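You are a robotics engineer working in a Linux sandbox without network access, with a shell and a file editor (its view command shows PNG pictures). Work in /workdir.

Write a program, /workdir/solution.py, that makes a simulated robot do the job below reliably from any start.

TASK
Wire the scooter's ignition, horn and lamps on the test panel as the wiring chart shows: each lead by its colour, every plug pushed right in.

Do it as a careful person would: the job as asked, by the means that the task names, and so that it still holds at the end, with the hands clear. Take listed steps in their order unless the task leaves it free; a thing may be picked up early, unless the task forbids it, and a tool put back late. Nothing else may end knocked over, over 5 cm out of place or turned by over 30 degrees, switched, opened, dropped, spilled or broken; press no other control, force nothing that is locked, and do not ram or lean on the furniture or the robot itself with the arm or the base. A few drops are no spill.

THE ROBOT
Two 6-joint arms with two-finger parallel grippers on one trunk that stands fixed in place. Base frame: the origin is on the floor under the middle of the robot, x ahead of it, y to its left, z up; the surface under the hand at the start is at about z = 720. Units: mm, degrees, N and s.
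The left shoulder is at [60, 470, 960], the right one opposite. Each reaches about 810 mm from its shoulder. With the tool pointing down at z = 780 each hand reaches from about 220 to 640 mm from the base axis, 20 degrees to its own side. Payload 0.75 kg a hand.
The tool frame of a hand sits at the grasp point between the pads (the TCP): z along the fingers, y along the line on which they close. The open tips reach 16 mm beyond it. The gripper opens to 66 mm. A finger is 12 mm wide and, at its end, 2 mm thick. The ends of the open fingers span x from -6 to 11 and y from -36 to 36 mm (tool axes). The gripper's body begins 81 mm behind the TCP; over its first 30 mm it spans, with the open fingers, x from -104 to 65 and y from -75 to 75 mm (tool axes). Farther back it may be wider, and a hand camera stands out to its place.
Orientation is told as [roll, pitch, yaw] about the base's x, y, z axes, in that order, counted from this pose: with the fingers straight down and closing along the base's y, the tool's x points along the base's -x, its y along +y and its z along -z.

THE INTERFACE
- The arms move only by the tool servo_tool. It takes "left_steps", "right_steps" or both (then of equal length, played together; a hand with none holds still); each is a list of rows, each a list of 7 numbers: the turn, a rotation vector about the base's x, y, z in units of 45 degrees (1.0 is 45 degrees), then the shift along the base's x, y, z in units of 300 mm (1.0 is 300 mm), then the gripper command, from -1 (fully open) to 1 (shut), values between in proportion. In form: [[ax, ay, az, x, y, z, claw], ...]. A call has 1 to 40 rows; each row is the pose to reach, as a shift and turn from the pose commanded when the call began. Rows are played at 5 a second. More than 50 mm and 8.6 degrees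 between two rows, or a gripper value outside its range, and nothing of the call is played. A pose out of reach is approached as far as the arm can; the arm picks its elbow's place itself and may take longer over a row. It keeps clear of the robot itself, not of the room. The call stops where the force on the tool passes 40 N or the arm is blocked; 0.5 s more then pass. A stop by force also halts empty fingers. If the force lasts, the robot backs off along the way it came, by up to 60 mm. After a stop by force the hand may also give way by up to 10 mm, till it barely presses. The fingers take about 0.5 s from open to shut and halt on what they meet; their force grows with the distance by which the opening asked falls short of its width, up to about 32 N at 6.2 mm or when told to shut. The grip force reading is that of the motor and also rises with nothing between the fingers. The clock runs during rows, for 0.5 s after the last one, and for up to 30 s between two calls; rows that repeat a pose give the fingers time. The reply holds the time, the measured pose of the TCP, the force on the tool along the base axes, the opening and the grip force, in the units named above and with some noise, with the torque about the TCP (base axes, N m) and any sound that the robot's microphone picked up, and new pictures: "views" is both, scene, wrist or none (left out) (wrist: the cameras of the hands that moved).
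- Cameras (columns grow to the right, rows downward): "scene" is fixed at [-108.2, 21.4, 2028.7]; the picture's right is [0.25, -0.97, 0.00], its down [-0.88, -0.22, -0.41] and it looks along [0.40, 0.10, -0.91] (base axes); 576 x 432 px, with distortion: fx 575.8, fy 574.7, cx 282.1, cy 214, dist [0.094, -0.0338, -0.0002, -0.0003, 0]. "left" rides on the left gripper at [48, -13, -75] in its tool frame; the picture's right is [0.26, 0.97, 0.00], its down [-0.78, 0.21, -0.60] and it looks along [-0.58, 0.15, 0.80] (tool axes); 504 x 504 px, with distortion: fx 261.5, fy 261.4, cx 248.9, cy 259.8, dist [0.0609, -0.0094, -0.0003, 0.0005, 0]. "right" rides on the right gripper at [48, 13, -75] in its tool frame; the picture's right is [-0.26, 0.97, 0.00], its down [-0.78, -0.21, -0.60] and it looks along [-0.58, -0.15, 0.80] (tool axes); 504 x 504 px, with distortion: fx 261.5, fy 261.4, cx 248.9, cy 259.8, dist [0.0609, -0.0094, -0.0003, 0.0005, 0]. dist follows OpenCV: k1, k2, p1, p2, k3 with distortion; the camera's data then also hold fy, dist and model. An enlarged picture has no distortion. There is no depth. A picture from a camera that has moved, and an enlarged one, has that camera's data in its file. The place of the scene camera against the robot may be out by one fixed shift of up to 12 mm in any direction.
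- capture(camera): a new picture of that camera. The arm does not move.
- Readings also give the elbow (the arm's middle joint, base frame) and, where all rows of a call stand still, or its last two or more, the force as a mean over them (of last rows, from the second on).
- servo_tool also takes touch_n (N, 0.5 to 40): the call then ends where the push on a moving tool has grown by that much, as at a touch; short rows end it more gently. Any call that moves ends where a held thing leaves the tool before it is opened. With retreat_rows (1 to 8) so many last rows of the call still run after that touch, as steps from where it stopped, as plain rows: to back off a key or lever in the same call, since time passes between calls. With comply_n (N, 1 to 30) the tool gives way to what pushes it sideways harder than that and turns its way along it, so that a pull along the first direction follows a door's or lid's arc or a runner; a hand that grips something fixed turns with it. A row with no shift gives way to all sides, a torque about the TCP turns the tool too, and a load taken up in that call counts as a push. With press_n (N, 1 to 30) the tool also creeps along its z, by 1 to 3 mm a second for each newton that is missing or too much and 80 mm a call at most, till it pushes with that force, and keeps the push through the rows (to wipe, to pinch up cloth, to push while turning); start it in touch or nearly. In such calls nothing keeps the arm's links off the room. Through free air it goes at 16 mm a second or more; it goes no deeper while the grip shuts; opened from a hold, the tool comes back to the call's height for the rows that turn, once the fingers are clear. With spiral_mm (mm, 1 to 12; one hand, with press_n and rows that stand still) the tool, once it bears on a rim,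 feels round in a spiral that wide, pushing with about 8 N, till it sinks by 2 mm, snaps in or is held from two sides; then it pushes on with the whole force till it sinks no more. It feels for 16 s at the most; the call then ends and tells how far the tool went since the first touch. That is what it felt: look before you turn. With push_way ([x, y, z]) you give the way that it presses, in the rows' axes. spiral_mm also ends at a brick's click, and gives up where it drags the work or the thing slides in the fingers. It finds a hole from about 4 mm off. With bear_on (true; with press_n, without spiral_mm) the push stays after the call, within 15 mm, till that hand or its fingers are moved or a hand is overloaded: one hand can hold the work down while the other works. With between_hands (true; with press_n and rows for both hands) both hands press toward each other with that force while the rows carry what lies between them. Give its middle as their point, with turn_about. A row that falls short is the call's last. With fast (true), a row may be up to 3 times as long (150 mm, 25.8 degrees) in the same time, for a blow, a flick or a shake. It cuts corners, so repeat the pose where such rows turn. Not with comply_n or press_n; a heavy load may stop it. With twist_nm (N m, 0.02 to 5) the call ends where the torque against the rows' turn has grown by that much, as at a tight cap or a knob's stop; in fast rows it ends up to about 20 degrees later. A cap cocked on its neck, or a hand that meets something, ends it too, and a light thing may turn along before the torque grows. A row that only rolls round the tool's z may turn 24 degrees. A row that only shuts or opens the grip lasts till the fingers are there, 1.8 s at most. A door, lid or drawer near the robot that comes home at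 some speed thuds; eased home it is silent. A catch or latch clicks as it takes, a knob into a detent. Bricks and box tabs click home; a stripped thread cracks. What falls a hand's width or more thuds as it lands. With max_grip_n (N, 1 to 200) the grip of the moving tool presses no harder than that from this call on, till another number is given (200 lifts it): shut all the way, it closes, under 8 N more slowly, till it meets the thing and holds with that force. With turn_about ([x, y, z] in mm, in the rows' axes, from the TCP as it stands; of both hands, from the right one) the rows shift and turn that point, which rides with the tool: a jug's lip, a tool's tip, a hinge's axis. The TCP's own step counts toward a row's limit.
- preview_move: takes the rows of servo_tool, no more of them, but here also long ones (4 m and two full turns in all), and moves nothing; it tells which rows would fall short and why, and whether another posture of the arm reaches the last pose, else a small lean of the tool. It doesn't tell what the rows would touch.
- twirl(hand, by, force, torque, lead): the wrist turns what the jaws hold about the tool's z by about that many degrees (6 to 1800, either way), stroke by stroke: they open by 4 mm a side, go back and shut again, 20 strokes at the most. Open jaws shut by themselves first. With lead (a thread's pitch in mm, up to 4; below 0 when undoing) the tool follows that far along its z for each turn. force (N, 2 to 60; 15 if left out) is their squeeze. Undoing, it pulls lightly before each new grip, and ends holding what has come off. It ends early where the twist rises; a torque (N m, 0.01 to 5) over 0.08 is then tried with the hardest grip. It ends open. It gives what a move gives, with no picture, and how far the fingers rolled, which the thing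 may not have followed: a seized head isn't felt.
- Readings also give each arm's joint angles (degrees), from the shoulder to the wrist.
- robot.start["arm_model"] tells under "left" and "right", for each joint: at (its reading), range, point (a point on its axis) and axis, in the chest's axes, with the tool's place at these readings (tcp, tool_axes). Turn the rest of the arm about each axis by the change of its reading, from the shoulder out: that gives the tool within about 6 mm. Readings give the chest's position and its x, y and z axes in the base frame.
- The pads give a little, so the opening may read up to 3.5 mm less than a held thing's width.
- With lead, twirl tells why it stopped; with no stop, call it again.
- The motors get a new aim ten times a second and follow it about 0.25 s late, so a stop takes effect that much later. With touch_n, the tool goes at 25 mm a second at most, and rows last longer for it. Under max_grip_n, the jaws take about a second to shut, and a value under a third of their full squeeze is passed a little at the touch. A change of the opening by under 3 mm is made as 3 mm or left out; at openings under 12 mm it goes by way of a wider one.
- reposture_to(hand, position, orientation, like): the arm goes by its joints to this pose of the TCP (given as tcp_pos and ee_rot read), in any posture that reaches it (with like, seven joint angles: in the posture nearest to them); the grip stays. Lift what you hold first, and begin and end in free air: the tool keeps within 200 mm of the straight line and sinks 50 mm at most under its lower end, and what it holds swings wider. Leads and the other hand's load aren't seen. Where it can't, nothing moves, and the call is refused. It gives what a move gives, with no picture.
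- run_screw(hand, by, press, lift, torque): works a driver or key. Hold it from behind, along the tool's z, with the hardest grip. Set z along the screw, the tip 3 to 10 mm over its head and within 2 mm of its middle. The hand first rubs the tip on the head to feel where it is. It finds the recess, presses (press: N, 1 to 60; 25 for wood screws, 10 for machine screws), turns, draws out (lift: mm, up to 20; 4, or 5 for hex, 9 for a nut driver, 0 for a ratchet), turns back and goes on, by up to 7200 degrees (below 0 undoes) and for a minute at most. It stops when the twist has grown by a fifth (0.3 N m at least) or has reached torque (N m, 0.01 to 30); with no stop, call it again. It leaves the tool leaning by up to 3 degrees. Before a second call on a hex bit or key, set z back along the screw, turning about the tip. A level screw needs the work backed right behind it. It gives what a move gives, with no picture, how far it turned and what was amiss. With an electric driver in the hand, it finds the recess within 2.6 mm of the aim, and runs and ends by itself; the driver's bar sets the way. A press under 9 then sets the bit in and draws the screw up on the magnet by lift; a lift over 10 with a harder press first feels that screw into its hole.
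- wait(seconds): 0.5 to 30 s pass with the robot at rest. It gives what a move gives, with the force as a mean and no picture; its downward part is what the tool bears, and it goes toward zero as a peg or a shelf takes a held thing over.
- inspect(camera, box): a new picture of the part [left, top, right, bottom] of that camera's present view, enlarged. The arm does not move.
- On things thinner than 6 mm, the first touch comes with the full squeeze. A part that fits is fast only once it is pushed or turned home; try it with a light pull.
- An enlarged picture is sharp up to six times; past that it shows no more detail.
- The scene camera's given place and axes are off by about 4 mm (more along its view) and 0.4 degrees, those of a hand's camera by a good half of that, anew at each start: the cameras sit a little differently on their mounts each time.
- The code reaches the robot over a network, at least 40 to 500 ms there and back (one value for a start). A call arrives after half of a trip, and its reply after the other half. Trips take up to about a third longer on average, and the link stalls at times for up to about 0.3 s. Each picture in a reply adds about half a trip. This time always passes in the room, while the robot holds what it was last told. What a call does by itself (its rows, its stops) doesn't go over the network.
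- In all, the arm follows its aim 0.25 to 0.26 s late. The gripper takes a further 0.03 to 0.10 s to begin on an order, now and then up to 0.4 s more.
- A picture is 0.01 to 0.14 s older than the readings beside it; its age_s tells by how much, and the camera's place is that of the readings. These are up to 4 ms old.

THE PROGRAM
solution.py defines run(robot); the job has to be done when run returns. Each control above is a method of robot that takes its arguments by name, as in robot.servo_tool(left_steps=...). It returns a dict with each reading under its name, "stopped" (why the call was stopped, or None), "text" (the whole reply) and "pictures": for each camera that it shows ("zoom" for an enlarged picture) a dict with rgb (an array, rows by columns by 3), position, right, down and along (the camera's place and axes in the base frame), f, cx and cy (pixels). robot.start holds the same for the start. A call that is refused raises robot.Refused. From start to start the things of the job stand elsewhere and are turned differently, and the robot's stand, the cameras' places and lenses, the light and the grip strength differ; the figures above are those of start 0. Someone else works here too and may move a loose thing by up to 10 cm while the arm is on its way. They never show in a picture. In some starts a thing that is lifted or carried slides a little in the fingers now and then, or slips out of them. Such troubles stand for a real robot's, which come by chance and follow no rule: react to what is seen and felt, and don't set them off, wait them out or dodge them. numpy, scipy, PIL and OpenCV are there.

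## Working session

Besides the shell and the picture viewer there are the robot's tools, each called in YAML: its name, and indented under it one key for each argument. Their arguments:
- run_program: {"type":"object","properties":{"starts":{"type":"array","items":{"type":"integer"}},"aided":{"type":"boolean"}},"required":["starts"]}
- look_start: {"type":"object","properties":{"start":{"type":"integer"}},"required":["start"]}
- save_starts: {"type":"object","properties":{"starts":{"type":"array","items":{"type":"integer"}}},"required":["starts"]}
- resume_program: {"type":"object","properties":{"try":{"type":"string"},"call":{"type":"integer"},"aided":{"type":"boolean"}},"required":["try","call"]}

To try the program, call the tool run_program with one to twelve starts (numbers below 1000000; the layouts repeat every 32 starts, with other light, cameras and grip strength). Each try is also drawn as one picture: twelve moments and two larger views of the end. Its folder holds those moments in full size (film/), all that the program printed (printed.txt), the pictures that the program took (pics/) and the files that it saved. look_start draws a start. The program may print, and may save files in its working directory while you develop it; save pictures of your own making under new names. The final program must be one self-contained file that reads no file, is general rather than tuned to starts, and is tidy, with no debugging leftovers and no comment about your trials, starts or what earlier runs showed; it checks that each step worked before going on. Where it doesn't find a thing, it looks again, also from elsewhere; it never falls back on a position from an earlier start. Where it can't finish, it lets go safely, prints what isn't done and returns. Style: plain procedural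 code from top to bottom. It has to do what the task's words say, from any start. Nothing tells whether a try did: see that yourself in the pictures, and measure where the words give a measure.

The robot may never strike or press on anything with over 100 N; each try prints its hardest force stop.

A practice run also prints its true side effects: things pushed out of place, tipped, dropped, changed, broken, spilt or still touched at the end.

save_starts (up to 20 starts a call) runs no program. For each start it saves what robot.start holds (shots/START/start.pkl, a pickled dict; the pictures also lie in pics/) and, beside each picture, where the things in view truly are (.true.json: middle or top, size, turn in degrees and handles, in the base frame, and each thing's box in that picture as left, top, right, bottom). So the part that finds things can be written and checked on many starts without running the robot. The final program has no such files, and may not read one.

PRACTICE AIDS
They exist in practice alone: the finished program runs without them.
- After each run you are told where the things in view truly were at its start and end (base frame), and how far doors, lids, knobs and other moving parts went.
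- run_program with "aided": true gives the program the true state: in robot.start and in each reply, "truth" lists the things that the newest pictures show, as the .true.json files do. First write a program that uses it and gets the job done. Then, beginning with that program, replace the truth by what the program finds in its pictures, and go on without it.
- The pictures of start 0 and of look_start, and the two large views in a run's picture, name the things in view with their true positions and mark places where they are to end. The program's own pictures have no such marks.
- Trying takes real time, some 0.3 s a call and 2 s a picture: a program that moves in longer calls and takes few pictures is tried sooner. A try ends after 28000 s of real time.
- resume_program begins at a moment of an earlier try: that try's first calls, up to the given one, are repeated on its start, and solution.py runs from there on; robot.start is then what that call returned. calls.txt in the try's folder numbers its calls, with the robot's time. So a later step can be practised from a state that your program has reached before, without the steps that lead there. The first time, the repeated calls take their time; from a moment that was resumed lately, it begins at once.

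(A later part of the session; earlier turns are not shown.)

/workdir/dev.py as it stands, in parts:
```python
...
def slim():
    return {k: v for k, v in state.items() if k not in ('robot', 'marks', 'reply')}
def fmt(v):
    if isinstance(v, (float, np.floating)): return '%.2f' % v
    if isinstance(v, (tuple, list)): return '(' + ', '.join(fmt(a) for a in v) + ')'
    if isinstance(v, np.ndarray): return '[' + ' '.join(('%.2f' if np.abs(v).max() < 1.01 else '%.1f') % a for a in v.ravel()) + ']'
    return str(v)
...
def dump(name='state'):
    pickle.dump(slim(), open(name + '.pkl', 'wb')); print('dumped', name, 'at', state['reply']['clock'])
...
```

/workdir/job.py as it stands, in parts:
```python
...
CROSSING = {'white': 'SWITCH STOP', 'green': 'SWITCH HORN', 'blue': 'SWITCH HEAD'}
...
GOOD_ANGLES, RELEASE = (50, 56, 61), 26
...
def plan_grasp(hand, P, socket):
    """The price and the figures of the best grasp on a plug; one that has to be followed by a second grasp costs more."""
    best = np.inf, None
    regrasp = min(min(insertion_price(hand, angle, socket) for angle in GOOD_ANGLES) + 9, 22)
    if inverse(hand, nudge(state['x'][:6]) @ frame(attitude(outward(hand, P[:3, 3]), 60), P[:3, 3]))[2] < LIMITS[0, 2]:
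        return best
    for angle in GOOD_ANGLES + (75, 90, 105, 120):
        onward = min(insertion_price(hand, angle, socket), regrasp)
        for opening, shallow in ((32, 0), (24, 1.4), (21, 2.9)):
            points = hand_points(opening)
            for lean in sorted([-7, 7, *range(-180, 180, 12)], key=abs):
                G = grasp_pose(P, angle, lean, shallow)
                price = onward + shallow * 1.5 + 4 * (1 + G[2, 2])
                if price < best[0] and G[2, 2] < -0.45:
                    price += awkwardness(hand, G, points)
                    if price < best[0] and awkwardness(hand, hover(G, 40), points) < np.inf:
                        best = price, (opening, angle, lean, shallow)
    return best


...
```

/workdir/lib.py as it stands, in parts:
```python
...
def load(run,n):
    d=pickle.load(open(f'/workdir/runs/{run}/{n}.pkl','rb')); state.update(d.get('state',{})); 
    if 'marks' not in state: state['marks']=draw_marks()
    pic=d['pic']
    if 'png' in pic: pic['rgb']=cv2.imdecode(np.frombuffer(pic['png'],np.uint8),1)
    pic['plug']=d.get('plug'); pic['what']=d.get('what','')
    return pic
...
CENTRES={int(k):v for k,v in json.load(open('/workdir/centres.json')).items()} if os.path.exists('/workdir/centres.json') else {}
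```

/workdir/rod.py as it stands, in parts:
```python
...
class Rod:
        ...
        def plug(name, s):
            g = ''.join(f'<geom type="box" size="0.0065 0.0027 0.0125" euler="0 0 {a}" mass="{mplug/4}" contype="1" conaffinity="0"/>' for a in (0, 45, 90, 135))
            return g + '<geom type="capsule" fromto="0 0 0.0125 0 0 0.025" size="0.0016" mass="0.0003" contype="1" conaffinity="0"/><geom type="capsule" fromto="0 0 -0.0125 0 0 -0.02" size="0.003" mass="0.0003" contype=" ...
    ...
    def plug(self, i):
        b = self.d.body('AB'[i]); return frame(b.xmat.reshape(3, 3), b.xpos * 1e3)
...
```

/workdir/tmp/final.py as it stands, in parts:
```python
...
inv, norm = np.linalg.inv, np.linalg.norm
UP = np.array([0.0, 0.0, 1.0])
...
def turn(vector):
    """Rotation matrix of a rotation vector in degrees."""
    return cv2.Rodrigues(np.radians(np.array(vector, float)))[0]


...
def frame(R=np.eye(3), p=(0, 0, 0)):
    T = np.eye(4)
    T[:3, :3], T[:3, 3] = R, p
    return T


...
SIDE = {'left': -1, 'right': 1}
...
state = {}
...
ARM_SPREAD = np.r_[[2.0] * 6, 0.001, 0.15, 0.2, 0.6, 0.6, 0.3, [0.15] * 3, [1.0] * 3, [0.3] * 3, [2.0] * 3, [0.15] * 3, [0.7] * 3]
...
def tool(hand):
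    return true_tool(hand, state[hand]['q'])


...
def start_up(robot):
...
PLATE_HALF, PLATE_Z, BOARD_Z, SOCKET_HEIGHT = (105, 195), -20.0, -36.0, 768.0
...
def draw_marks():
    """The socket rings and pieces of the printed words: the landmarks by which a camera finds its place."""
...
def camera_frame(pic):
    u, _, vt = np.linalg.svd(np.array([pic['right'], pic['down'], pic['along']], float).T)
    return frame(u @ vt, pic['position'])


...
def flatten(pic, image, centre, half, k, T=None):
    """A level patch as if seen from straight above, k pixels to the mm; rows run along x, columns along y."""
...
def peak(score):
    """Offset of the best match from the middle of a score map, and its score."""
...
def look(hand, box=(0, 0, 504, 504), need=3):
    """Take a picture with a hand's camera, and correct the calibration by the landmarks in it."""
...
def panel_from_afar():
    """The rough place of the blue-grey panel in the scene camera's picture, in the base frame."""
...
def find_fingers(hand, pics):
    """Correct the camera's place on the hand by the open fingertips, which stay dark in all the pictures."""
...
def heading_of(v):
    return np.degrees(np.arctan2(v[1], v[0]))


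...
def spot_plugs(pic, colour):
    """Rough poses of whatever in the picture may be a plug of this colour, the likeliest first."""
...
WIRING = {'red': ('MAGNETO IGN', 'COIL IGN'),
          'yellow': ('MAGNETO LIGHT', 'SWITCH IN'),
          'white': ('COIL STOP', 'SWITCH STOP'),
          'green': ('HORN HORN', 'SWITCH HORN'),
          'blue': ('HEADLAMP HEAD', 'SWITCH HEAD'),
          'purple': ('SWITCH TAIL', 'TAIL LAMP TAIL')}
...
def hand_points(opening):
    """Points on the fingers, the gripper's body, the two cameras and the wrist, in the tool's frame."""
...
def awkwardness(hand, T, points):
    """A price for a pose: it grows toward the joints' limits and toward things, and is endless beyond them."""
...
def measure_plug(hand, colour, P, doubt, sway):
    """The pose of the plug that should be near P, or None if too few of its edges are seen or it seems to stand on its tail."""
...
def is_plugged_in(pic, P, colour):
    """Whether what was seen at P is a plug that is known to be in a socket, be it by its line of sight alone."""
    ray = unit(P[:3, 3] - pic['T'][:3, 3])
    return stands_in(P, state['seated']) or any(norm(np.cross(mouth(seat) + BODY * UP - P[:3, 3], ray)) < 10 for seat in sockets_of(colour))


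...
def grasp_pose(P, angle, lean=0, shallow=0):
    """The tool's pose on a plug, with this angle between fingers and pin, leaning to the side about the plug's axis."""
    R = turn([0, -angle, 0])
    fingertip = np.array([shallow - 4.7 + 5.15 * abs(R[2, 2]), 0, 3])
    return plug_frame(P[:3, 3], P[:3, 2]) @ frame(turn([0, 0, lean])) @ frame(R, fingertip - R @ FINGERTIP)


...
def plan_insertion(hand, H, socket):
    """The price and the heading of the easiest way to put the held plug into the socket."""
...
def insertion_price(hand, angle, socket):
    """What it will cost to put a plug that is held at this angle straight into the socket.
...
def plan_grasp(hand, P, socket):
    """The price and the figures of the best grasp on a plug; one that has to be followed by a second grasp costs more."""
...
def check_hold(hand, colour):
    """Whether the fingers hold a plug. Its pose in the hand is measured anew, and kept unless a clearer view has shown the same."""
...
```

View /workdir/tmp/m.png

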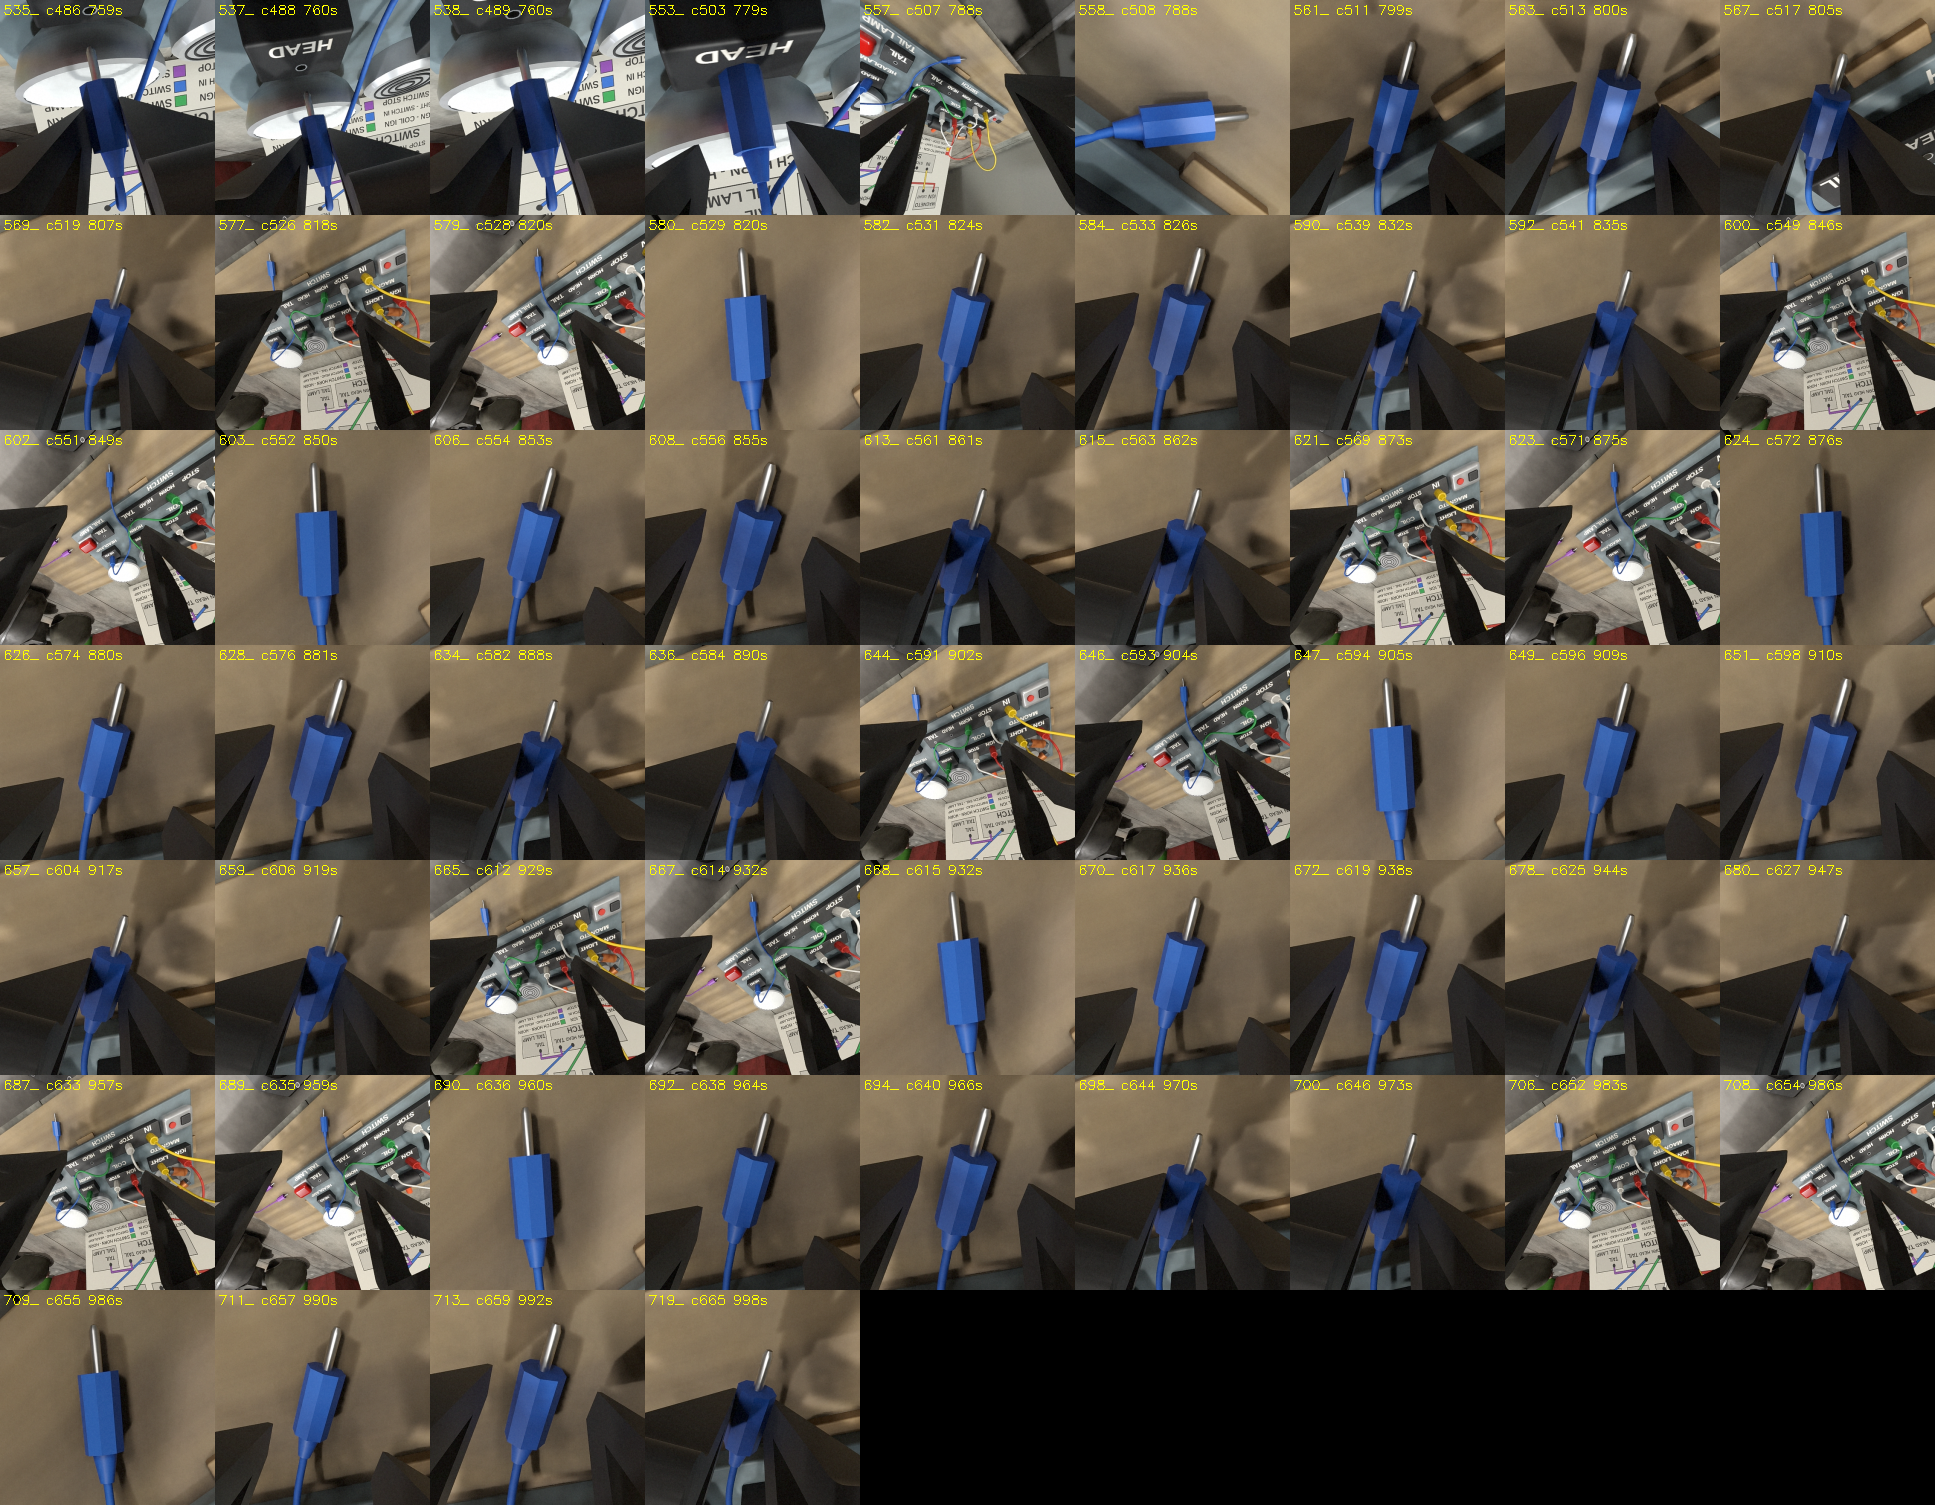

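```bash
cd /workdir; cat > t61.py <<'E'
exec(open('/workdir/lib.py').read())
import glob,json,sys
run='047_start384397'
def getpic(n):
    f=glob.glob(f'/workdir/runs/{run}/pics/{n:03d}_zoom.png')[0]
    pic=json.load(open(f[:-3]+'json')); pic['rgb']=cv2.imread(f)[:,:,::-1].copy(); return pic
class R:
    def inspect(self,**k): return {'pictures':{'zoom':self.pic}}
r=R(); r.start=pickle.load(open('/workdir/shots/13/start.pkl','rb')); start_up(r)
state.update({'marks': draw_marks(), 'seated': {}, 'short': {}, 'tried': set(), 'prices': {}, 'rests': {},'last seen': {}, 'at work': 'right'})
def note(hand,what,*v,**k): print('  ',hand,what,*[fmt(a) for a in v])
if __name__=='__main__':
  r.pic=getpic(1)
  state['x'] = np.r_[panel_from_afar(), np.zeros(60)]
  state['P'] = np.diag(np.r_[0.1, 0.1, 2, 15, 15, 1, ARM_SPREAD, ARM_SPREAD] ** 2)
  ns=sorted(int(f.split('/')[-1].split('_')[0]) for f in glob.glob(f'/workdir/runs/{run}/pics/*_zoom.png'))
  pics={'left':[],'right':[]}
  for n in ns[1:]:
    if n>580: break
    pic=getpic(n)
    if pic['f']>300: continue
    g=pic['rgb'].mean(2); hand='left' if g[200:215,20:100].mean()+g[200:215,20:100].std()*3<g[200:215,404:484].mean()+g[200:215,404:484].std()*3 else 'right'
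    r.pic=pic; p=look(hand); pics[hand].append(p)
    if len(pics[hand])==6: find_fingers(hand,pics[hand])
    print(n,hand,p['marks'],state['x'][:6])
  print(state['x'][6:12],state['x'][36:42])
  pickle.dump(slim(),open('/workdir/tmp/s384397.pkl','wb'))
E
python3 t61.py
```

```text
3 right 48 [  0.     0.01   0.53 544.28  96.26 768.02]
6 right 35 [ -0.01   0.02   1.22 544.81  95.18 768.15]
8 right 22 [ -0.01   0.02   1.02 544.88  95.66 768.19]
11 right 24 [ -0.04   0.02   1.15 546.48  97.05 768.36]
13 right 34 [ -0.04   0.02   1.14 546.41  97.19 768.35]
17 left 32 [ -0.03   0.02   0.69 551.06  93.01 768.43]
20 left 32 [ -0.05   0.03   0.63 551.64  92.33 768.35]
22 left 25 [ -0.05   0.03   0.65 551.61  92.24 768.33]
25 left 27 [ -0.06   0.05   0.66 551.13  92.66 768.33]
28 left 14 [ -0.07   0.05   0.69 550.81  92.98 768.31]
   left fingers 0.84 [1.3 0.2 -0.0 -4.3 -1.5 1.1 0.0 -0.0 -0.1 -0.3 -0.2 -0.0 0.1 -0.1 0.0 -0.0 0.1 0.0 -0.2 0.0 0.0 0.5 -1.4 1.9] [-0.1 0.1 0.7 550.6 93.0 768.3]
31 left 39 [ -0.07   0.05   0.72 550.57  93.04 768.29]
33 left 5 [ -0.07   0.06   0.72 550.5   93.12 768.28]
42 left 0 [ -0.07   0.06   0.72 550.5   93.12 768.28]
   right fingers 0.88 [0.3 0.3 -0.2 -1.6 -0.9 -1.6 0.0 -0.0 -0.0 0.0 -0.0 -0.0 0.0 0.0 0.0 0.0 -0.2 -0.1 -0.1 -0.0 -0.1 1.6 -1.1 5.0] [-0.1 0.0 0.7 550.5 93.5 768.1]
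46 right 9 [ -0.05   0.04   0.69 550.54  93.5  768.15]
55 right 7 [ -0.06   0.04   0.71 550.71  93.72 768.15]
59 left 0 [ -0.06   0.04   0.71 550.71  93.72 768.15]
100 left 0 [ -0.06   0.04   0.71 550.71  93.72 768.15]
155 right 0 [ -0.06   0.04   0.71 550.71  93.72 768.15]
174 right 0 [ -0.06   0.04   0.71 550.71  93.72 768.15]
180 left 8 [ -0.06   0.05   0.77 550.03  94.01 768.16]
220 left 9 [ -0.06   0.05   0.77 550.02  93.99 768.15]
255 left 8 [ -0.06   0.05   0.78 549.98  93.97 768.14]
314 right 0 [ -0.06   0.05   0.78 549.98  93.97 768.14]
320 left 38 [ -0.05   0.07   0.8  549.62  94.08 768.17]
369 right 0 [ -0.05   0.07   0.8  549.62  94.08 768.17]
375 right 7 [ -0.05   0.06   0.8  549.48  94.35 768.16]
415 right 37 [ -0.05   0.06   0.78 549.49  94.49 768.19]
436 left 32 [ -0.05   0.06   0.78 549.4   94.62 768.2 ]
438 left 30 [ -0.05   0.07   0.79 549.35  94.6  768.19]
490 right 0 [ -0.05   0.07   0.79 549.35  94.6  768.19]
508 right 0 [ -0.05   0.07   0.79 549.35  94.6  768.19]
513 right 10 [ -0.05   0.06   0.77 549.19  94.86 768.21]
557 right 32 [ -0.05   0.06   0.75 549.11  94.79 768.23]
577 left 33 [ -0.05   0.06   0.75 549.03  94.92 768.22]
579 left 31 [ -0.05   0.07   0.76 548.94  94.96 768.22]
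[ 1.34  0.12  0.16 -4.31 -1.52  1.08] [ 0.38  0.35 -0.3  -1.63 -0.89 -1.64]
```

```bash
cd /workdir; python3 - <<'E'
s=open('t61.py').read()
s=s.replace("""    g=pic['rgb'].mean(2); hand='left' if g[200:215,20:100].mean()+g[200:215,20:100].std()*3<g[200:215,404:484].mean()+g[200:215,404:484].std()*3 else 'right'
""","""    if 'f0' not in state: state['f0']=pic['f']; state['c0']=pic['cx']
    hand='right' if abs(pic['f']-state['f0'])+abs(pic['cx']-state['c0'])<0.01 else 'left'
""")
open('t61.py','w').write(s)
E
python3 t61.py
```

```text
3 right 48 [  0.     0.01   0.53 544.28  96.26 768.02]
6 right 35 [ -0.01   0.02   1.22 544.81  95.18 768.15]
8 right 22 [ -0.01   0.02   1.02 544.88  95.66 768.19]
11 right 24 [ -0.04   0.02   1.15 546.48  97.05 768.36]
13 right 34 [ -0.04   0.02   1.14 546.41  97.19 768.35]
   right fingers 0.39 [0.7 0.4 -0.4 -1.6 -0.8 -1.7 0.0 -0.0 -0.0 -0.0 -0.1 -0.0 0.0 0.0 0.0 0.0 0.1 -0.3 -0.1 -0.0 -0.1 1.5 -0.9 4.2] [-0.0 0.0 1.1 546.4 97.2 768.3]
17 right 0 [ -0.04   0.02   1.14 546.41  97.19 768.35]
20 right 32 [ -0.     0.01   3.16 548.03  88.36 768.58]
22 right 25 [  0.06   0.01   3.95 531.24  98.96 768.38]
25 right 0 [  0.06   0.01   3.95 531.24  98.96 768.38]
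28 right 0 [  0.06   0.01   3.95 531.24  98.96 768.38]
31 right 0 [  0.06   0.01   3.95 531.24  98.96 768.38]
33 right 0 [  0.06   0.01   3.95 531.24  98.96 768.38]
42 right 0 [  0.06   0.01   3.95 531.24  98.96 768.38]
46 right 0 [  0.06   0.01   3.95 531.24  98.96 768.38]
55 right 7 [  0.07  -0.09   3.56 528.25 102.84 768.41]
59 right 0 [  0.07  -0.09   3.56 528.25 102.84 768.41]
100 right 0 [  0.07  -0.09   3.56 528.25 102.84 768.41]
155 right 0 [  0.07  -0.09   3.56 528.25 102.84 768.41]
174 right 0 [  0.07  -0.09   3.56 528.25 102.84 768.41]
180 right 0 [  0.07  -0.09   3.56 528.25 102.84 768.41]
220 right 0 [  0.07  -0.09   3.56 528.25 102.84 768.41]
255 right 0 [  0.07  -0.09   3.56 528.25 102.84 768.41]
314 right 5 [ -0.01  -0.06   2.57 532.41  92.43 769.  ]
320 right 0 [ -0.01  -0.06   2.57 532.41  92.43 769.  ]
369 right 0 [ -0.01  -0.06   2.57 532.41  92.43 769.  ]
375 right 7 [ -0.02  -0.11   2.55 531.06  94.93 769.11]
415 right 37 [  0.01  -0.1    3.   523.06 104.16 768.96]
436 right 0 [  0.01  -0.1    3.   523.06 104.16 768.96]
438 right 0 [  0.01  -0.1    3.   523.06 104.16 768.96]
490 right 0 [  0.01  -0.1    3.   523.06 104.16 768.96]
508 right 0 [  0.01  -0.1    3.   523.06 104.16 768.96]
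513 right 10 [ -0.02  -0.13   2.88 522.86 105.29 769.09]
557 right 32 [ -0.01  -0.14   3.37 518.64 110.48 768.95]
577 right 0 [ -0.01  -0.14   3.37 518.64 110.48 768.95]
579 right 0 [ -0.01  -0.14   3.37 518.64 110.48 768.95]
[0. 0. 0. 0. 0. 0.] [ 2.98 -5.79 -2.19 -2.25 -1.57 -1.23]
```

```bash
cd /workdir; python3 - <<'E'
s=open('t61.py').read()
s=s.replace("""    if 'f0' not in state: state['f0']=pic['f']; state['c0']=pic['cx']
    hand='right' if abs(pic['f']-state['f0'])+abs(pic['cx']-state['c0'])<0.01 else 'left'
""","""    r.pic=pic
    if n<=28: hand='right' if n<=13 else 'left'
    else:
        import copy
        sc={}
        for h in SIDE:
            keep=copy.deepcopy({k:state[k] for k in ('x','P','left','right')}); sc[h]=look(h)['marks']; state.update(keep)
        hand=max(sc,key=sc.get); print(sc,end=' ')
""").replace("==6: find","==5: find")
s+='''
  # plug measurements
  for c,ss in WIRING.items():
    for so in ss:
        if c!='purple' and so!='SWITCH HEAD': state['seated'][so]=c
  r.pic=getpic(579); pic=look('left'); rough=[p for p in spot_plugs(pic,'blue') if not is_plugged_in(pic,p,'blue')][0]
  r.pic=getpic(580); P=measure_plug('left','blue',rough,4,0.3)
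  for h in SIDE: print(h,plan_grasp(h,P,'SWITCH HEAD'),[insertion_price(h,a,'SWITCH HEAD') for a in (50,56,61)])
  r.pic=getpic(582); P=measure_plug('left','blue',P,5,0.2)
  r.pic=getpic(584); P=measure_plug('left','blue',P,2,0.1); print(inv(tool('left'))@P)
  state['left'].update(plug=inv(tool('left'))@frame(p=-9*UP)@P if 0 else inv(frame(p=-9*UP)@tool('left'))@P,clearness=0,opening=0,gap=12.5)
  r.pic=getpic(590); check_hold('left','blue'); print(plan_insertion('left',state['left']['plug'],'SWITCH HEAD'))
  pickle.dump(dict(slim(),Plug=P),open('/workdir/tmp/s384397.pkl','wb'))
'''
open('t61.py','w').write(s)
E
python3 t61.py
```

```text
3 right 48 [  0.     0.01   0.53 544.28  96.26 768.02]
6 right 35 [ -0.01   0.02   1.22 544.81  95.18 768.15]
8 right 22 [ -0.01   0.02   1.02 544.88  95.66 768.19]
11 right 24 [ -0.04   0.02   1.15 546.48  97.05 768.36]
   right fingers 0.85 [0.7 0.3 -0.3 -1.6 -0.9 -1.7 0.0 -0.0 -0.0 0.0 0.0 -0.0 0.0 0.0 0.0 0.0 0.1 -0.2 -0.1 0.0 -0.1 1.5 -1.1 5.1] [-0.0 0.0 1.1 547.2 97.5 768.2]
13 right 34 [ -0.03   0.01   1.15 547.2   97.47 768.2 ]
17 left 32 [ -0.01   0.01   0.72 551.55  93.59 768.28]
20 left 32 [ -0.03   0.02   0.66 552.19  92.86 768.19]
22 left 25 [ -0.04   0.02   0.67 552.15  92.79 768.17]
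25 left 27 [ -0.05   0.04   0.69 551.64  93.21 768.16]
   left fingers 0.85 [1.4 0.0 -0.2 -4.2 -1.5 1.1 0.0 0.0 -0.1 -0.4 -0.2 -0.0 0.1 -0.1 0.0 -0.0 0.1 0.1 -0.2 0.0 0.1 0.5 -1.3 1.9] [-0.1 0.0 0.7 551.4 93.5 768.1]
28 left 14 [ -0.06   0.03   0.73 551.36  93.51 768.05]
{'left': 39, 'right': 0} 31 left 39 [ -0.06   0.04   0.77 551.03  93.64 768.15]
{'left': 5, 'right': 0} 33 left 5 [ -0.05   0.05   0.77 550.95  93.71 768.13]
{'left': 0, 'right': 0} 42 left 0 [ -0.05   0.05   0.77 550.95  93.71 768.13]
{'left': 0, 'right': 9} 46 right 9 [ -0.05   0.04   0.68 550.55  93.53 768.15]
{'left': 0, 'right': 7} 55 right 7 [ -0.05   0.04   0.71 550.72  93.75 768.15]
{'left': 0, 'right': 0} 59 left 0 [ -0.05   0.04   0.71 550.72  93.75 768.15]
{'left': 0, 'right': 0} 100 left 0 [ -0.05   0.04   0.71 550.72  93.75 768.15]
{'left': 7, 'right': 0} 155 left 7 [ -0.06   0.03   0.72 550.63  93.8  768.07]
{'left': 6, 'right': 0} 174 left 6 [ -0.06   0.03   0.72 550.55  93.89 768.06]
{'left': 8, 'right': 0} 180 left 8 [ -0.07   0.04   0.76 550.    94.19 768.04]
{'left': 9, 'right': 0} 220 left 9 [ -0.07   0.04   0.77 550.    94.16 768.04]
{'left': 8, 'right': 0} 255 left 8 [ -0.07   0.04   0.78 549.95  94.12 768.03]
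{'left': 5, 'right': 0} 314 left 5 [ -0.07   0.04   0.78 549.91  94.15 768.03]
{'left': 38, 'right': 0} 320 left 38 [ -0.06   0.05   0.79 549.72  94.17 768.05]
{'left': 6, 'right': 0} 369 left 6 [ -0.06   0.05   0.81 549.5   94.33 768.03]
{'left': 0, 'right': 7} 375 right 7 [ -0.06   0.05   0.81 549.38  94.53 768.02]
{'left': 0, 'right': 37} 415 right 37 [ -0.06   0.05   0.79 549.35  94.68 768.06]
{'left': 32, 'right': 0} 436 left 32 [ -0.06   0.06   0.79 549.32  94.68 768.07]
{'left': 30, 'right': 0} 438 left 30 [ -0.06   0.06   0.79 549.3   94.67 768.06]
{'left': 7, 'right': 0} 490 left 7 [ -0.06   0.06   0.8  549.17  94.78 768.05]
{'left': 8, 'right': 0} 508 left 8 [ -0.06   0.06   0.79 549.08  94.99 768.05]
{'left': 0, 'right': 10} 513 right 10 [ -0.06   0.06   0.78 548.98  95.26 768.08]
{'left': 0, 'right': 32} 557 right 32 [ -0.06   0.05   0.77 548.92  95.22 768.09]
{'left': 33, 'right': 0} 577 left 33 [ -0.06   0.06   0.76 548.91  95.25 768.09]
{'left': 31, 'right': 31} 579 left 31 [ -0.06   0.06   0.76 548.91  95.2  768.07]
[ 1.37  0.14  0.12 -4.3  -1.62  1.13] [ 0.39  0.41 -0.34 -1.62 -0.88 -1.64]
   left plug blue 0.99 0.88 [-151.1 -40.7 -27.3] [-0.85 0.51 -0.12]
left (np.float64(9.738167307325767), (32, 90, 0, 0)) [np.float64(0.33081185966183657), np.float64(1.413444633454372), np.float64(2.3968034005093672)]
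right (np.float64(16.224793840588298), (21, 61, -24, 2.9)) [np.float64(6.9436049514800535), np.float64(7.985993215976585), np.float64(8.853834168388271)]
   left plug blue 0.98 0.86 [-151.7 -41.2 -27.9] [-0.85 0.51 -0.12]
   left plug blue 0.96 0.87 [-152.1 -40.8 -27.7] [-0.85 0.51 -0.11]
[[-0.   -0.    1.   -1.21]
 [-0.41  0.91 -0.   -2.01]
 [-0.91 -0.41 -0.   17.83]
 [ 0.    0.    0.    1.  ]]
   left held 0.74 5.57 True [0.9 0.2 12.4] 89.59
(inf, 0)
```

```bash
cd /workdir; cat > t62.py <<'E'
exec(open('/workdir/t61.py').read().split("if __name__")[0])
d=pickle.load(open('/workdir/tmp/s384397.pkl','rb')); state.update(d); state['prices']={}
r.pic=getpic(557); pic=look('right'); rough=[p for p in spot_plugs(pic,'blue') if not is_plugged_in(pic,p,'blue')][0]
r.pic=getpic(558); P=measure_plug('right','blue',rough,4,0.3); print(heading_of(P[:3,2]))
for h in SIDE: print(h,plan_grasp(h,P,'SWITCH HEAD'))
for h in SIDE:
    for a in (50,56,61):
        print(h,a,[round(min(awkwardness(h,grasp_pose(P,a,l,s),hand_points(o)) for l in range(-36,37,6)),1) for o,s in ((32,0),(24,1.4),(21,2.9))])
E
python3 t62.py; for d in runs/046_* runs/045_*; do echo == $d $(( ${d##*start} % 32 )); awk '/RESULT green SWITCH HORN/{f=1} /RESULT blue SWITCH HEAD/{f=0} f' $d/printed.txt | grep -E "grasp|options" | tail -2 | cut -c1-130; done
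```

```text
   right plug blue 1.00 0.88 [-122.4 -34.9 -26.0] [-0.65 0.74 -0.19]
131.04392052143217
left (np.float64(13.479471998827865), (24, 90, -12, 1.4))
right (np.float64(14.230181170027112), (24, 56, -24, 1.4))
left 50 [inf, inf, inf]
left 56 [inf, inf, inf]
left 61 [inf, inf, inf]
right 50 [inf, np.float64(8.1), np.float64(7.4)]
right 56 [inf, np.float64(3.5), np.float64(1.9)]
right 61 [inf, np.float64(3.2), np.float64(0.7)]
== runs/046_start483 3
 684.8 l options  ((3.61, left)) | -95 354 268 q -9 -19 115 4 88 -7 g 26.5
 690.8 l grasp  3.61 (32, 50, -12, 0) [-131.8 -21.9 -24.5] 131.53 | -95 354 268 q -9 -19 115 4 88 -7 g 26.5
== runs/046_start486 6
 789.6 l options  ((0.32, left)) | -137 251 265 q -6 -20 115 -4 86 -7 g 26.6
 797.3 l grasp  0.32 (32, 50, -7, 0) [-137.4 -17.2 -24.6] 130.70 | -137 251 265 q -6 -20 115 -4 86 -7 g 26.6
== runs/046_start489 9
 787.5 l options  ((1.75, left)) | -174 346 269 q -5 -20 114 -5 87 -8 g 26.4
 793.4 l grasp  1.75 (32, 50, -12, 0) [-125.7 -28.0 -22.9] 135.54 | -174 346 269 q -5 -20 114 -5 87 -8 g 26.4
== runs/046_start490 10
 849.5 l options  ((0.35, left)) | -138 259 266 q -9 -20 116 1 85 -10 g 26.3
 856.4 l grasp  0.35 (32, 50, -7, 0) [-134.8 -24.9 -24.4] 131.48 | -138 259 266 q -9 -20 116 1 85 -10 g 26.3
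== runs/046_start497 17
 726.0 l options  ((5.56, right)) | -188 396 268 q -8 -20 115 3 88 -2 g 25.7
 726.0 r grasp  5.56 (32, 50, -24, 0) [-122.1 -22.6 -21.8] 131.35 | -163 -64 138 q 59 26 83 4 54 -2 g 65.9
== runs/046_start499 19
 854.1 l options  ((0.50, left)) | -139 267 266 q -8 -20 115 1 87 -10 g 26.4
 861.8 l grasp  0.50 (32, 50, -12, 0) [-137.2 -9.6 -24.9] 129.96 | -139 268 266 q -8 -20 115 1 87 -10 g 26.4
== runs/046_start503 23
 879.6 l options  ((1.22, left)) | -80 276 266 q -7 -19 115 0 87 -10 g 25.9
 886.7 l grasp  1.22 (32, 50, -7, 0) [-137.5 -16.8 -24.8] 134.31 | -80 276 266 q -7 -19 115 0 87 -10 g 25.9
== runs/046_start504 24
 674.1 l options  ((2.53, left)) | -135 361 272 q -9 -19 114 2 87 -6 g 26.5
 679.9 l grasp  2.53 (32, 50, -12, 0) [-134.0 -20.0 -24.7] 130.03 | -135 361 272 q -9 -19 114 2 87 -6 g 26.5
== runs/046_start505 25
 755.9 l options  ((3.37, left)) | -127 368 269 q -8 -20 115 -1 86 -10 g 25.6
 762.0 l grasp  3.37 (32, 50, -7, 0) [-139.9 -19.4 -25.0] 131.91 | -127 368 269 q -8 -20 115 -1 86 -10 g 25.6
== runs/046_start507 27
 759.8 l options  ((10.27, right)) | -173 358 269 q -8 -20 115 0 85 -8 g 26.2
 759.8 r grasp  10.27 (32, 61, -12, 0) [-127.6 -36.6 -26.0] 136.65 | -163 -64 139 q 59 33 72 4 63 2 g 65.7
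== runs/046_start508 28
 884.3 l options  ((2.42, left)) | -182 359 270 q -6 -20 115 -2 86 -8 g 25.8
 890.4 l grasp  2.42 (32, 56, 0, 0) [-138.4 -28.5 -24.6] 139.74 | -182 359 270 q -6 -21 115 -2 86 -8 g 25.8
== runs/046_start511 31
 842.3 l options  ((2.53, left)) | -180 350 271 q -6 -20 114 -3 85 -13 g 26.5
 848.3 l grasp  2.53 (32, 61, 0, 0) [-138.9 -24.5 -24.7] 136.11 | -180 350 271 q -6 -20 114 -3 85 -13 g 26.5
== runs/045_start419 3
1036.5 l options  ((3.49, left)) | -92 359 270 q -9 -19 114 4 88 -7 g 25.9
1044.1 l grasp  3.49 (32, 50, -7, 0) [-135.8 -15.3 -23.5] 132.15 | -92 359 270 q -9 -19 114 4 88 -7 g 25.9
== runs/045_start425 9
 984.0 l options  ((5.15, left)) | -174 349 269 q -5 -20 115 -4 86 -6 g 66.0
 990.0 l grasp  5.15 (32, 61, 0, 0) [-137.1 -44.9 -25.9] 146.05 | -174 349 269 q -5 -20 115 -4 86 -6 g 66.0
== runs/045_start431 15
 900.4 l options  ((0.90, left)) | -135 324 271 q -7 -20 114 -1 86 -9 g 26.5
 907.1 l grasp  0.90 (32, 50, -12, 0) [-137.2 -9.0 -24.4] 131.88 | -135 323 271 q -7 -20 114 -1 86 -9 g 26.5
== runs/045_start433 17
 672.1 l options  ((9.19, right)) | -191 397 271 q -8 -21 115 3 88 -2 g 25.9
 672.1 r grasp  9.19 (24, 56, -24, 1.40) [-121.1 -35.0 -24.7] 128.34 | -163 -62 137 q 59 27 82 3 55 0 g 65.9
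== runs/045_start438 22
 724.2 l options  ((0.64, left)) | -125 305 269 q -6 -19 114 -4 86 -11 g 25.6
 730.5 l grasp  0.64 (32, 50, -7, 0) [-138.9 -27.4 -24.7] 136.22 | -125 305 269 q -6 -19 114 -4 86 -11 g 25.6
== runs/045_start439 23
 856.2 l options  ((1.24, left)) | -79 275 264 q -7 -19 115 0 86 -10 g 25.6
 862.4 l grasp  1.24 (32, 50, -12, 0) [-141.3 -58.2 -23.9] 136.29 | -79 275 264 q -7 -19 115 0 86 -10 g 25.6
== runs/045_start441 25
 890.5 l options  ((2.89, left)) | -126 367 271 q -8 -20 115 -1 87 -10 g 26.3
 897.4 l grasp  2.89 (32, 50, -12, 0) [-126.8 -24.3 -23.9] 131.48 | -126 367 271 q -8 -20 115 -1 87 -10 g 26.3
== runs/045_start442 26
1010.1 l options  ((6.64, left)) | -119 304 265 q -8 -19 115 -1 81 -6 g 26.2
1018.9 l grasp  6.64 (24, 56, -24, 1.40) [-122.1 -37.2 -25.4] 132.66 | -119 304 265 q -8 -19 115 -1 81 -6 g 26.2
== runs/045_start443 27
2256.2 l options  ((1.09, left)) | -147 321 266 q -9 -19 115 0 85 -9 g 25.7
2262.5 l grasp  1.09 (32, 50, -7, 0) [-142.1 -11.4 -24.4] 135.34 | -147 321 266 q -9 -19 115 0 85 -9 g 25.7
== runs/045_start444 28
1379.2 l options  ((9.24, right)) | -145 -50 149 q -56 36 63 -1 81 0 g 65.5
1386.0 r grasp  9.24 (32, 61, 0, 0) [-149.1 -40.2 -28.3] 130.74 | -174 -514 272 q 7 -21 115 3 83 5 g 65.8
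== runs/045_start445 29
 674.2 l options  ((5.92, left)) | -131 319 266 q -6 -20 116 -4 86 -9 g 25.8
 681.0 l grasp  5.92 (24, 61, -12, 1.40) [-123.0 -38.2 -24.8] 133.96 | -131 319 267 q -6 -20 116 -4 86 -9 g 25.8
== runs/045_start447 31
 795.4 l options  ((2.50, left)) | -182 352 270 q -6 -20 115 -3 85 -13 g 25.6
 801.1 l grasp  2.50 (32, 56, -12, 0) [-129.0 -24.7 -24.2] 133.74 | -182 352 270 q -6 -20 115 -3 85 -13 g 25.6
```

save_starts:
  starts: [340512,700000,700001,700002,700003,700004,700005,700006,700007,700008,700009,700010,700011,700012,700013,700014,700015,700016,700017,700018]

```text
shots/340512: start.pkl, pics/000_scene.true.json, pics/000_right.true.json, pics/000_left.true.json
shots/700000: start.pkl, pics/000_scene.true.json, pics/000_right.true.json, pics/000_left.true.json
shots/700001: start.pkl, pics/000_scene.true.json, pics/000_right.true.json, pics/000_left.true.json
shots/700002: start.pkl, pics/000_scene.true.json, pics/000_right.true.json, pics/000_left.true.json
shots/700003: start.pkl, pics/000_scene.true.json, pics/000_right.true.json, pics/000_left.true.json
shots/700004: start.pkl, pics/000_scene.true.json, pics/000_right.true.json, pics/000_left.true.json
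shots/700005: start.pkl, pics/000_scene.true.json, pics/000_right.true.json, pics/000_left.true.json
shots/700006: start.pkl, pics/000_scene.true.json, pics/000_right.true.json, pics/000_left.true.json
shots/700007: start.pkl, pics/000_scene.true.json, pics/000_right.true.json, pics/000_left.true.json
shots/700008: start.pkl, pics/000_scene.true.json, pics/000_right.true.json, pics/000_left.true.json
shots/700009: start.pkl, pics/000_scene.true.json, pics/000_right.true.json, pics/000_left.true.json
shots/700010: start.pkl, pics/000_scene.true.json, pics/000_right.true.json, pics/000_left.true.json
shots/700011: start.pkl, pics/000_scene.true.json, pics/000_right.true.json, pics/000_left.true.json
shots/700012: start.pkl, pics/000_scene.true.json, pics/000_right.true.json, pics/000_left.true.json
shots/700013: start.pkl, pics/000_scene.true.json, pics/000_right.true.json, pics/000_left.true.json
shots/700014: start.pkl, pics/000_scene.true.json, pics/000_right.true.json, pics/000_left.true.json
shots/700015: start.pkl, pics/000_scene.true.json, pics/000_right.true.json, pics/000_left.true.json
shots/700016: start.pkl, pics/000_scene.true.json, pics/000_right.true.json, pics/000_left.true.json
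shots/700017: start.pkl, pics/000_scene.true.json, pics/000_right.true.json, pics/000_left.true.json
shots/700018: start.pkl, pics/000_scene.true.json, pics/000_right.true.json, pics/000_left.true.json
```

```bash
cd /workdir; python3 - <<'E'
s=open('job.py').read()
old="""    regrasp = min(min(insertion_price(hand, angle, socket) for angle in GOOD_ANGLES) + 9, 22)
"""
new="""    regrasp = min(min(insertion_price(hand, angle, socket) for angle in GOOD_ANGLES) + 9, 22)
    regrasp += 5 * (socket in CROSSING.values()) + 8 * len(state['rests'].get(socket, ()))
"""
assert old in s
s=s.replace(old,new)
old='''    """The price and the figures of the best grasp on a plug; one that has to be followed by a second grasp costs more."""'''
new='''    """The price and the figures of the best grasp on a plug. One that has to be followed by a second grasp costs more:
    the more so if the lead will swing the plug back, and with each time that putting it down has not helped."""'''
assert old in s
s=s.replace(old,new)
open('job.py','w').write(s)
E
python3 t62.py | head -4; ls shots/700000 shots/700000/pics; cat shots/700000/pics/000_scene.json; cat shots/700000/pics/000_left.json; ls runs | wc -l
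```

```text
   right plug blue 1.00 0.88 [-122.4 -34.9 -26.0] [-0.65 0.74 -0.19]
131.04392052143217
left (np.float64(18.479471998827865), (24, 90, -12, 1.4))
right (np.float64(14.230181170027112), (24, 56, -24, 1.4))
shots/700000:
pics
start.pkl

shots/700000/pics:
000_left.json
000_left.png
000_left.true.json
000_right.json
000_right.png
000_right.true.json
000_scene.json
000_scene.png
000_scene.true.json
{"position": [-294.9, -383.2, 1109.4], "right": [0.6251, -0.7805, 0.0], "down": [-0.2187, -0.1752, -0.9599], "along": [0.7492, 0.6001, -0.2802], "f": 446.4, "cx": 282.1, "cy": 214.0, "fy": 445.6, "dist": [0.094, -0.0338, -0.0002, -0.0003, 0], "model": "radial", "age_s": 0.029}{"position": [257.9, 370.1, 1148.9], "right": [-0.2555, 0.9668, 0.0068], "down": [0.7822, 0.2024, 0.5893], "along": [0.5684, 0.1558, -0.8079], "f": 261.5, "cx": 248.9, "cy": 259.8, "fy": 261.4, "dist": [0.0609, -0.0094, -0.0003, 0.0005, 0], "model": "radial", "age_s": 0.044}114
```

save_starts:
  starts: [700019,700020,700021,700022,700023,700024,700025,700026,700027,700028,700029,700030,700031,700032,700033,700034,700035,700036,700037,700038]

```text
shots/700019: start.pkl, pics/000_scene.true.json, pics/000_right.true.json, pics/000_left.true.json
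shots/700020: start.pkl, pics/000_scene.true.json, pics/000_right.true.json, pics/000_left.true.json
shots/700021: start.pkl, pics/000_scene.true.json, pics/000_right.true.json, pics/000_left.true.json
shots/700022: start.pkl, pics/000_scene.true.json, pics/000_right.true.json, pics/000_left.true.json
shots/700023: start.pkl, pics/000_scene.true.json, pics/000_right.true.json, pics/000_left.true.json
shots/700024: start.pkl, pics/000_scene.true.json, pics/000_right.true.json, pics/000_left.true.json
shots/700025: start.pkl, pics/000_scene.true.json, pics/000_right.true.json, pics/000_left.true.json
shots/700026: start.pkl, pics/000_scene.true.json, pics/000_right.true.json, pics/000_left.true.json
shots/700027: start.pkl, pics/000_scene.true.json, pics/000_right.true.json, pics/000_left.true.json
shots/700028: start.pkl, pics/000_scene.true.json, pics/000_right.true.json, pics/000_left.true.json
shots/700029: start.pkl, pics/000_scene.true.json, pics/000_right.true.json, pics/000_left.true.json
shots/700030: start.pkl, pics/000_scene.true.json, pics/000_right.true.json, pics/000_left.true.json
shots/700031: start.pkl, pics/000_scene.true.json, pics/000_right.true.json, pics/000_left.true.json
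shots/700032: start.pkl, pics/000_scene.true.json, pics/000_right.true.json, pics/000_left.true.json
shots/700033: start.pkl, pics/000_scene.true.json, pics/000_right.true.json, pics/000_left.true.json
shots/700034: start.pkl, pics/000_scene.true.json, pics/000_right.true.json, pics/000_left.true.json
shots/700035: start.pkl, pics/000_scene.true.json, pics/000_right.true.json, pics/000_left.true.json
shots/700036: start.pkl, pics/000_scene.true.json, pics/000_right.true.json, pics/000_left.true.json
shots/700037: start.pkl, pics/000_scene.true.json, pics/000_right.true.json, pics/000_left.true.json
shots/700038: start.pkl, pics/000_scene.true.json, pics/000_right.true.json, pics/000_left.true.json
```

save_starts:
  starts: [700039,700040,700041,700042,700043,700044,700045,700046,700047,700048,700049,700050,700051,700052,700053,700054,700055,700056,700057,700058]

```text
shots/700039: start.pkl, pics/000_scene.true.json, pics/000_right.true.json, pics/000_left.true.json
shots/700040: start.pkl, pics/000_scene.true.json, pics/000_right.true.json, pics/000_left.true.json
shots/700041: start.pkl, pics/000_scene.true.json, pics/000_right.true.json, pics/000_left.true.json
shots/700042: start.pkl, pics/000_scene.true.json, pics/000_right.true.json, pics/000_left.true.json
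shots/700043: start.pkl, pics/000_scene.true.json, pics/000_right.true.json, pics/000_left.true.json
shots/700044: start.pkl, pics/000_scene.true.json, pics/000_right.true.json, pics/000_left.true.json
shots/700045: start.pkl, pics/000_scene.true.json, pics/000_right.true.json, pics/000_left.true.json
shots/700046: start.pkl, pics/000_scene.true.json, pics/000_right.true.json, pics/000_left.true.json
shots/700047: start.pkl, pics/000_scene.true.json, pics/000_right.true.json, pics/000_left.true.json
shots/700048: start.pkl, pics/000_scene.true.json, pics/000_right.true.json, pics/000_left.true.json
shots/700049: start.pkl, pics/000_scene.true.json, pics/000_right.true.json, pics/000_left.true.json
shots/700050: start.pkl, pics/000_scene.true.json, pics/000_right.true.json, pics/000_left.true.json
shots/700051: start.pkl, pics/000_scene.true.json, pics/000_right.true.json, pics/000_left.true.json
shots/700052: start.pkl, pics/000_scene.true.json, pics/000_right.true.json, pics/000_left.true.json
shots/700053: start.pkl, pics/000_scene.true.json, pics/000_right.true.json, pics/000_left.true.json
shots/700054: start.pkl, pics/000_scene.true.json, pics/000_right.true.json, pics/000_left.true.json
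shots/700055: start.pkl, pics/000_scene.true.json, pics/000_right.true.json, pics/000_left.true.json
shots/700056: start.pkl, pics/000_scene.true.json, pics/000_right.true.json, pics/000_left.true.json
shots/700057: start.pkl, pics/000_scene.true.json, pics/000_right.true.json, pics/000_left.true.json
shots/700058: start.pkl, pics/000_scene.true.json, pics/000_right.true.json, pics/000_left.true.json
```

```bash
cd /workdir; cat > t63.py <<'E'
exec(open('/workdir/lib.py').read())
import glob,json,re
def sets():
    out={}
    for d in glob.glob('/workdir/shots/*')+glob.glob('/workdir/runs/*_start*'):
        m=re.search(r'(\d+)$',d); s=int(m.group(1))
        if all(os.path.exists(f'{d}/pics/000_{c}.png') for c in ('scene','left','right')) and (s not in out) and ('shots' in d or open(d+'/calls.txt').readline().split()[1] in ('0.0','0.1','0.2','0.3','0.4','0.5')): out[s]=d
    return out
def und(d,c):
    pic=json.load(open(f'{d}/pics/000_{c}.json')); im=cv2.imread(f'{d}/pics/000_{c}.png')[:,:,::-1].copy()
    K=np.array([[pic['f'],0,pic['cx']],[0,pic['fy'],pic['cy']],[0,0,1]]); f=pic['f']*1.04
    K2=np.array([[f,0,pic['cx']],[0,f,pic['cy']],[0,0,1]])
    pic['rgb']=cv2.undistort(im,K,np.array(pic['dist'],float),None,K2); pic['f']=f; return pic
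centre,k=np.array([500, 0, SOCKET_HEIGHT + PLATE_Z]), 0.25
def plan_of(pic,mask=True):
    rgb = cv2.GaussianBlur(pic['rgb'].astype(np.float32), (0, 0), 1)
    blue = np.clip((rgb[..., 2] + rgb[..., 1] - 2 * rgb[..., 0]) / (rgb.sum(2) + 60), -0.1, 0.1)
    plan = flatten(pic, blue, centre, (500, 700), k, camera_frame(pic))
    x,_,z=pic['position']
    if mask: plan[:int(k*max(172,x+(172-x)*(z-centre[2])/(z-885)))]=0
    return plan
def best(plan):
    grid = np.stack(np.mgrid[-40:41, -62:63], -1) / k
    best = (-1, None)
    for yaw in range(-20, 21, 4):
        inside = np.all(np.abs(grid @ turn([0, 0, yaw])[:2, :2]) < PLATE_HALF, -1)
        offset, score = peak(cv2.matchTemplate(plan, inside.astype(np.float32), cv2.TM_CCOEFF_NORMED))
        if score > best[0]: best = score, np.r_[yaw, centre[:2] + offset / k]
    return best
if __name__=='__main__':
  S=sets(); print(len(S)); rows=[]
  for s,d in sorted(S.items()):
    ps={c:und(d,c) for c in ('scene','left','right')}; pl={c:plan_of(p) for c,p in ps.items()}
    row=[s]
    for plan in (plan_of(ps['scene'],False),pl['scene'],pl['left']+pl['right'],pl['left']+pl['right']+pl['scene']):
        sc,v=best(plan); row+=[norm(v[1:]-CENTRES[s%32]),v[0],sc]
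    rows.append(row+list(ps['scene']['position']))
  rows=np.array(rows); np.save('tmp/far.npy',rows)
  for i,n in enumerate(('old','scene','hands','all')):
    e=rows[:,1+3*i]; y=np.abs(rows[:,2+3*i]); print(n,np.percentile(e,[50,90,99,100]),np.percentile(y,[50,90,99,100]),np.percentile(rows[:,3+3*i],[0,1,10,50]),rows[(e>40)|(y>6),0].astype(int))
E
python3 t63.py
```

```text
204
old [  9.06  18.98 235.73 314.06] [ 0.    0.    7.88 20.  ] [0.42 0.47 0.65 0.72] [   334 340512 700000 700009]
scene [ 9.41 20.39 49.18 93.61] [ 0.  0. 20. 20.] [0.39 0.41 0.61 0.72] [    14     96    128    136    180    319    334 340512 700000 700009 700029 862120]
hands [ 12.5   33.27 415.4  454.29] [ 4.  8. 20. 20.] [0.4  0.42 0.5  0.59] [     1      3     13     18     21     49     77     81    132    144    166    173    178    301    306    321    324    329    333    338    438  51589 700003 700005 700012 700018 700021 700033 700037 700050 700051]
all [ 8.15 15.7  26.24 27.5 ] [ 0.  4.  8. 12.] [0.52 0.58 0.67 0.73] [     9     14    425    489 700037]
```

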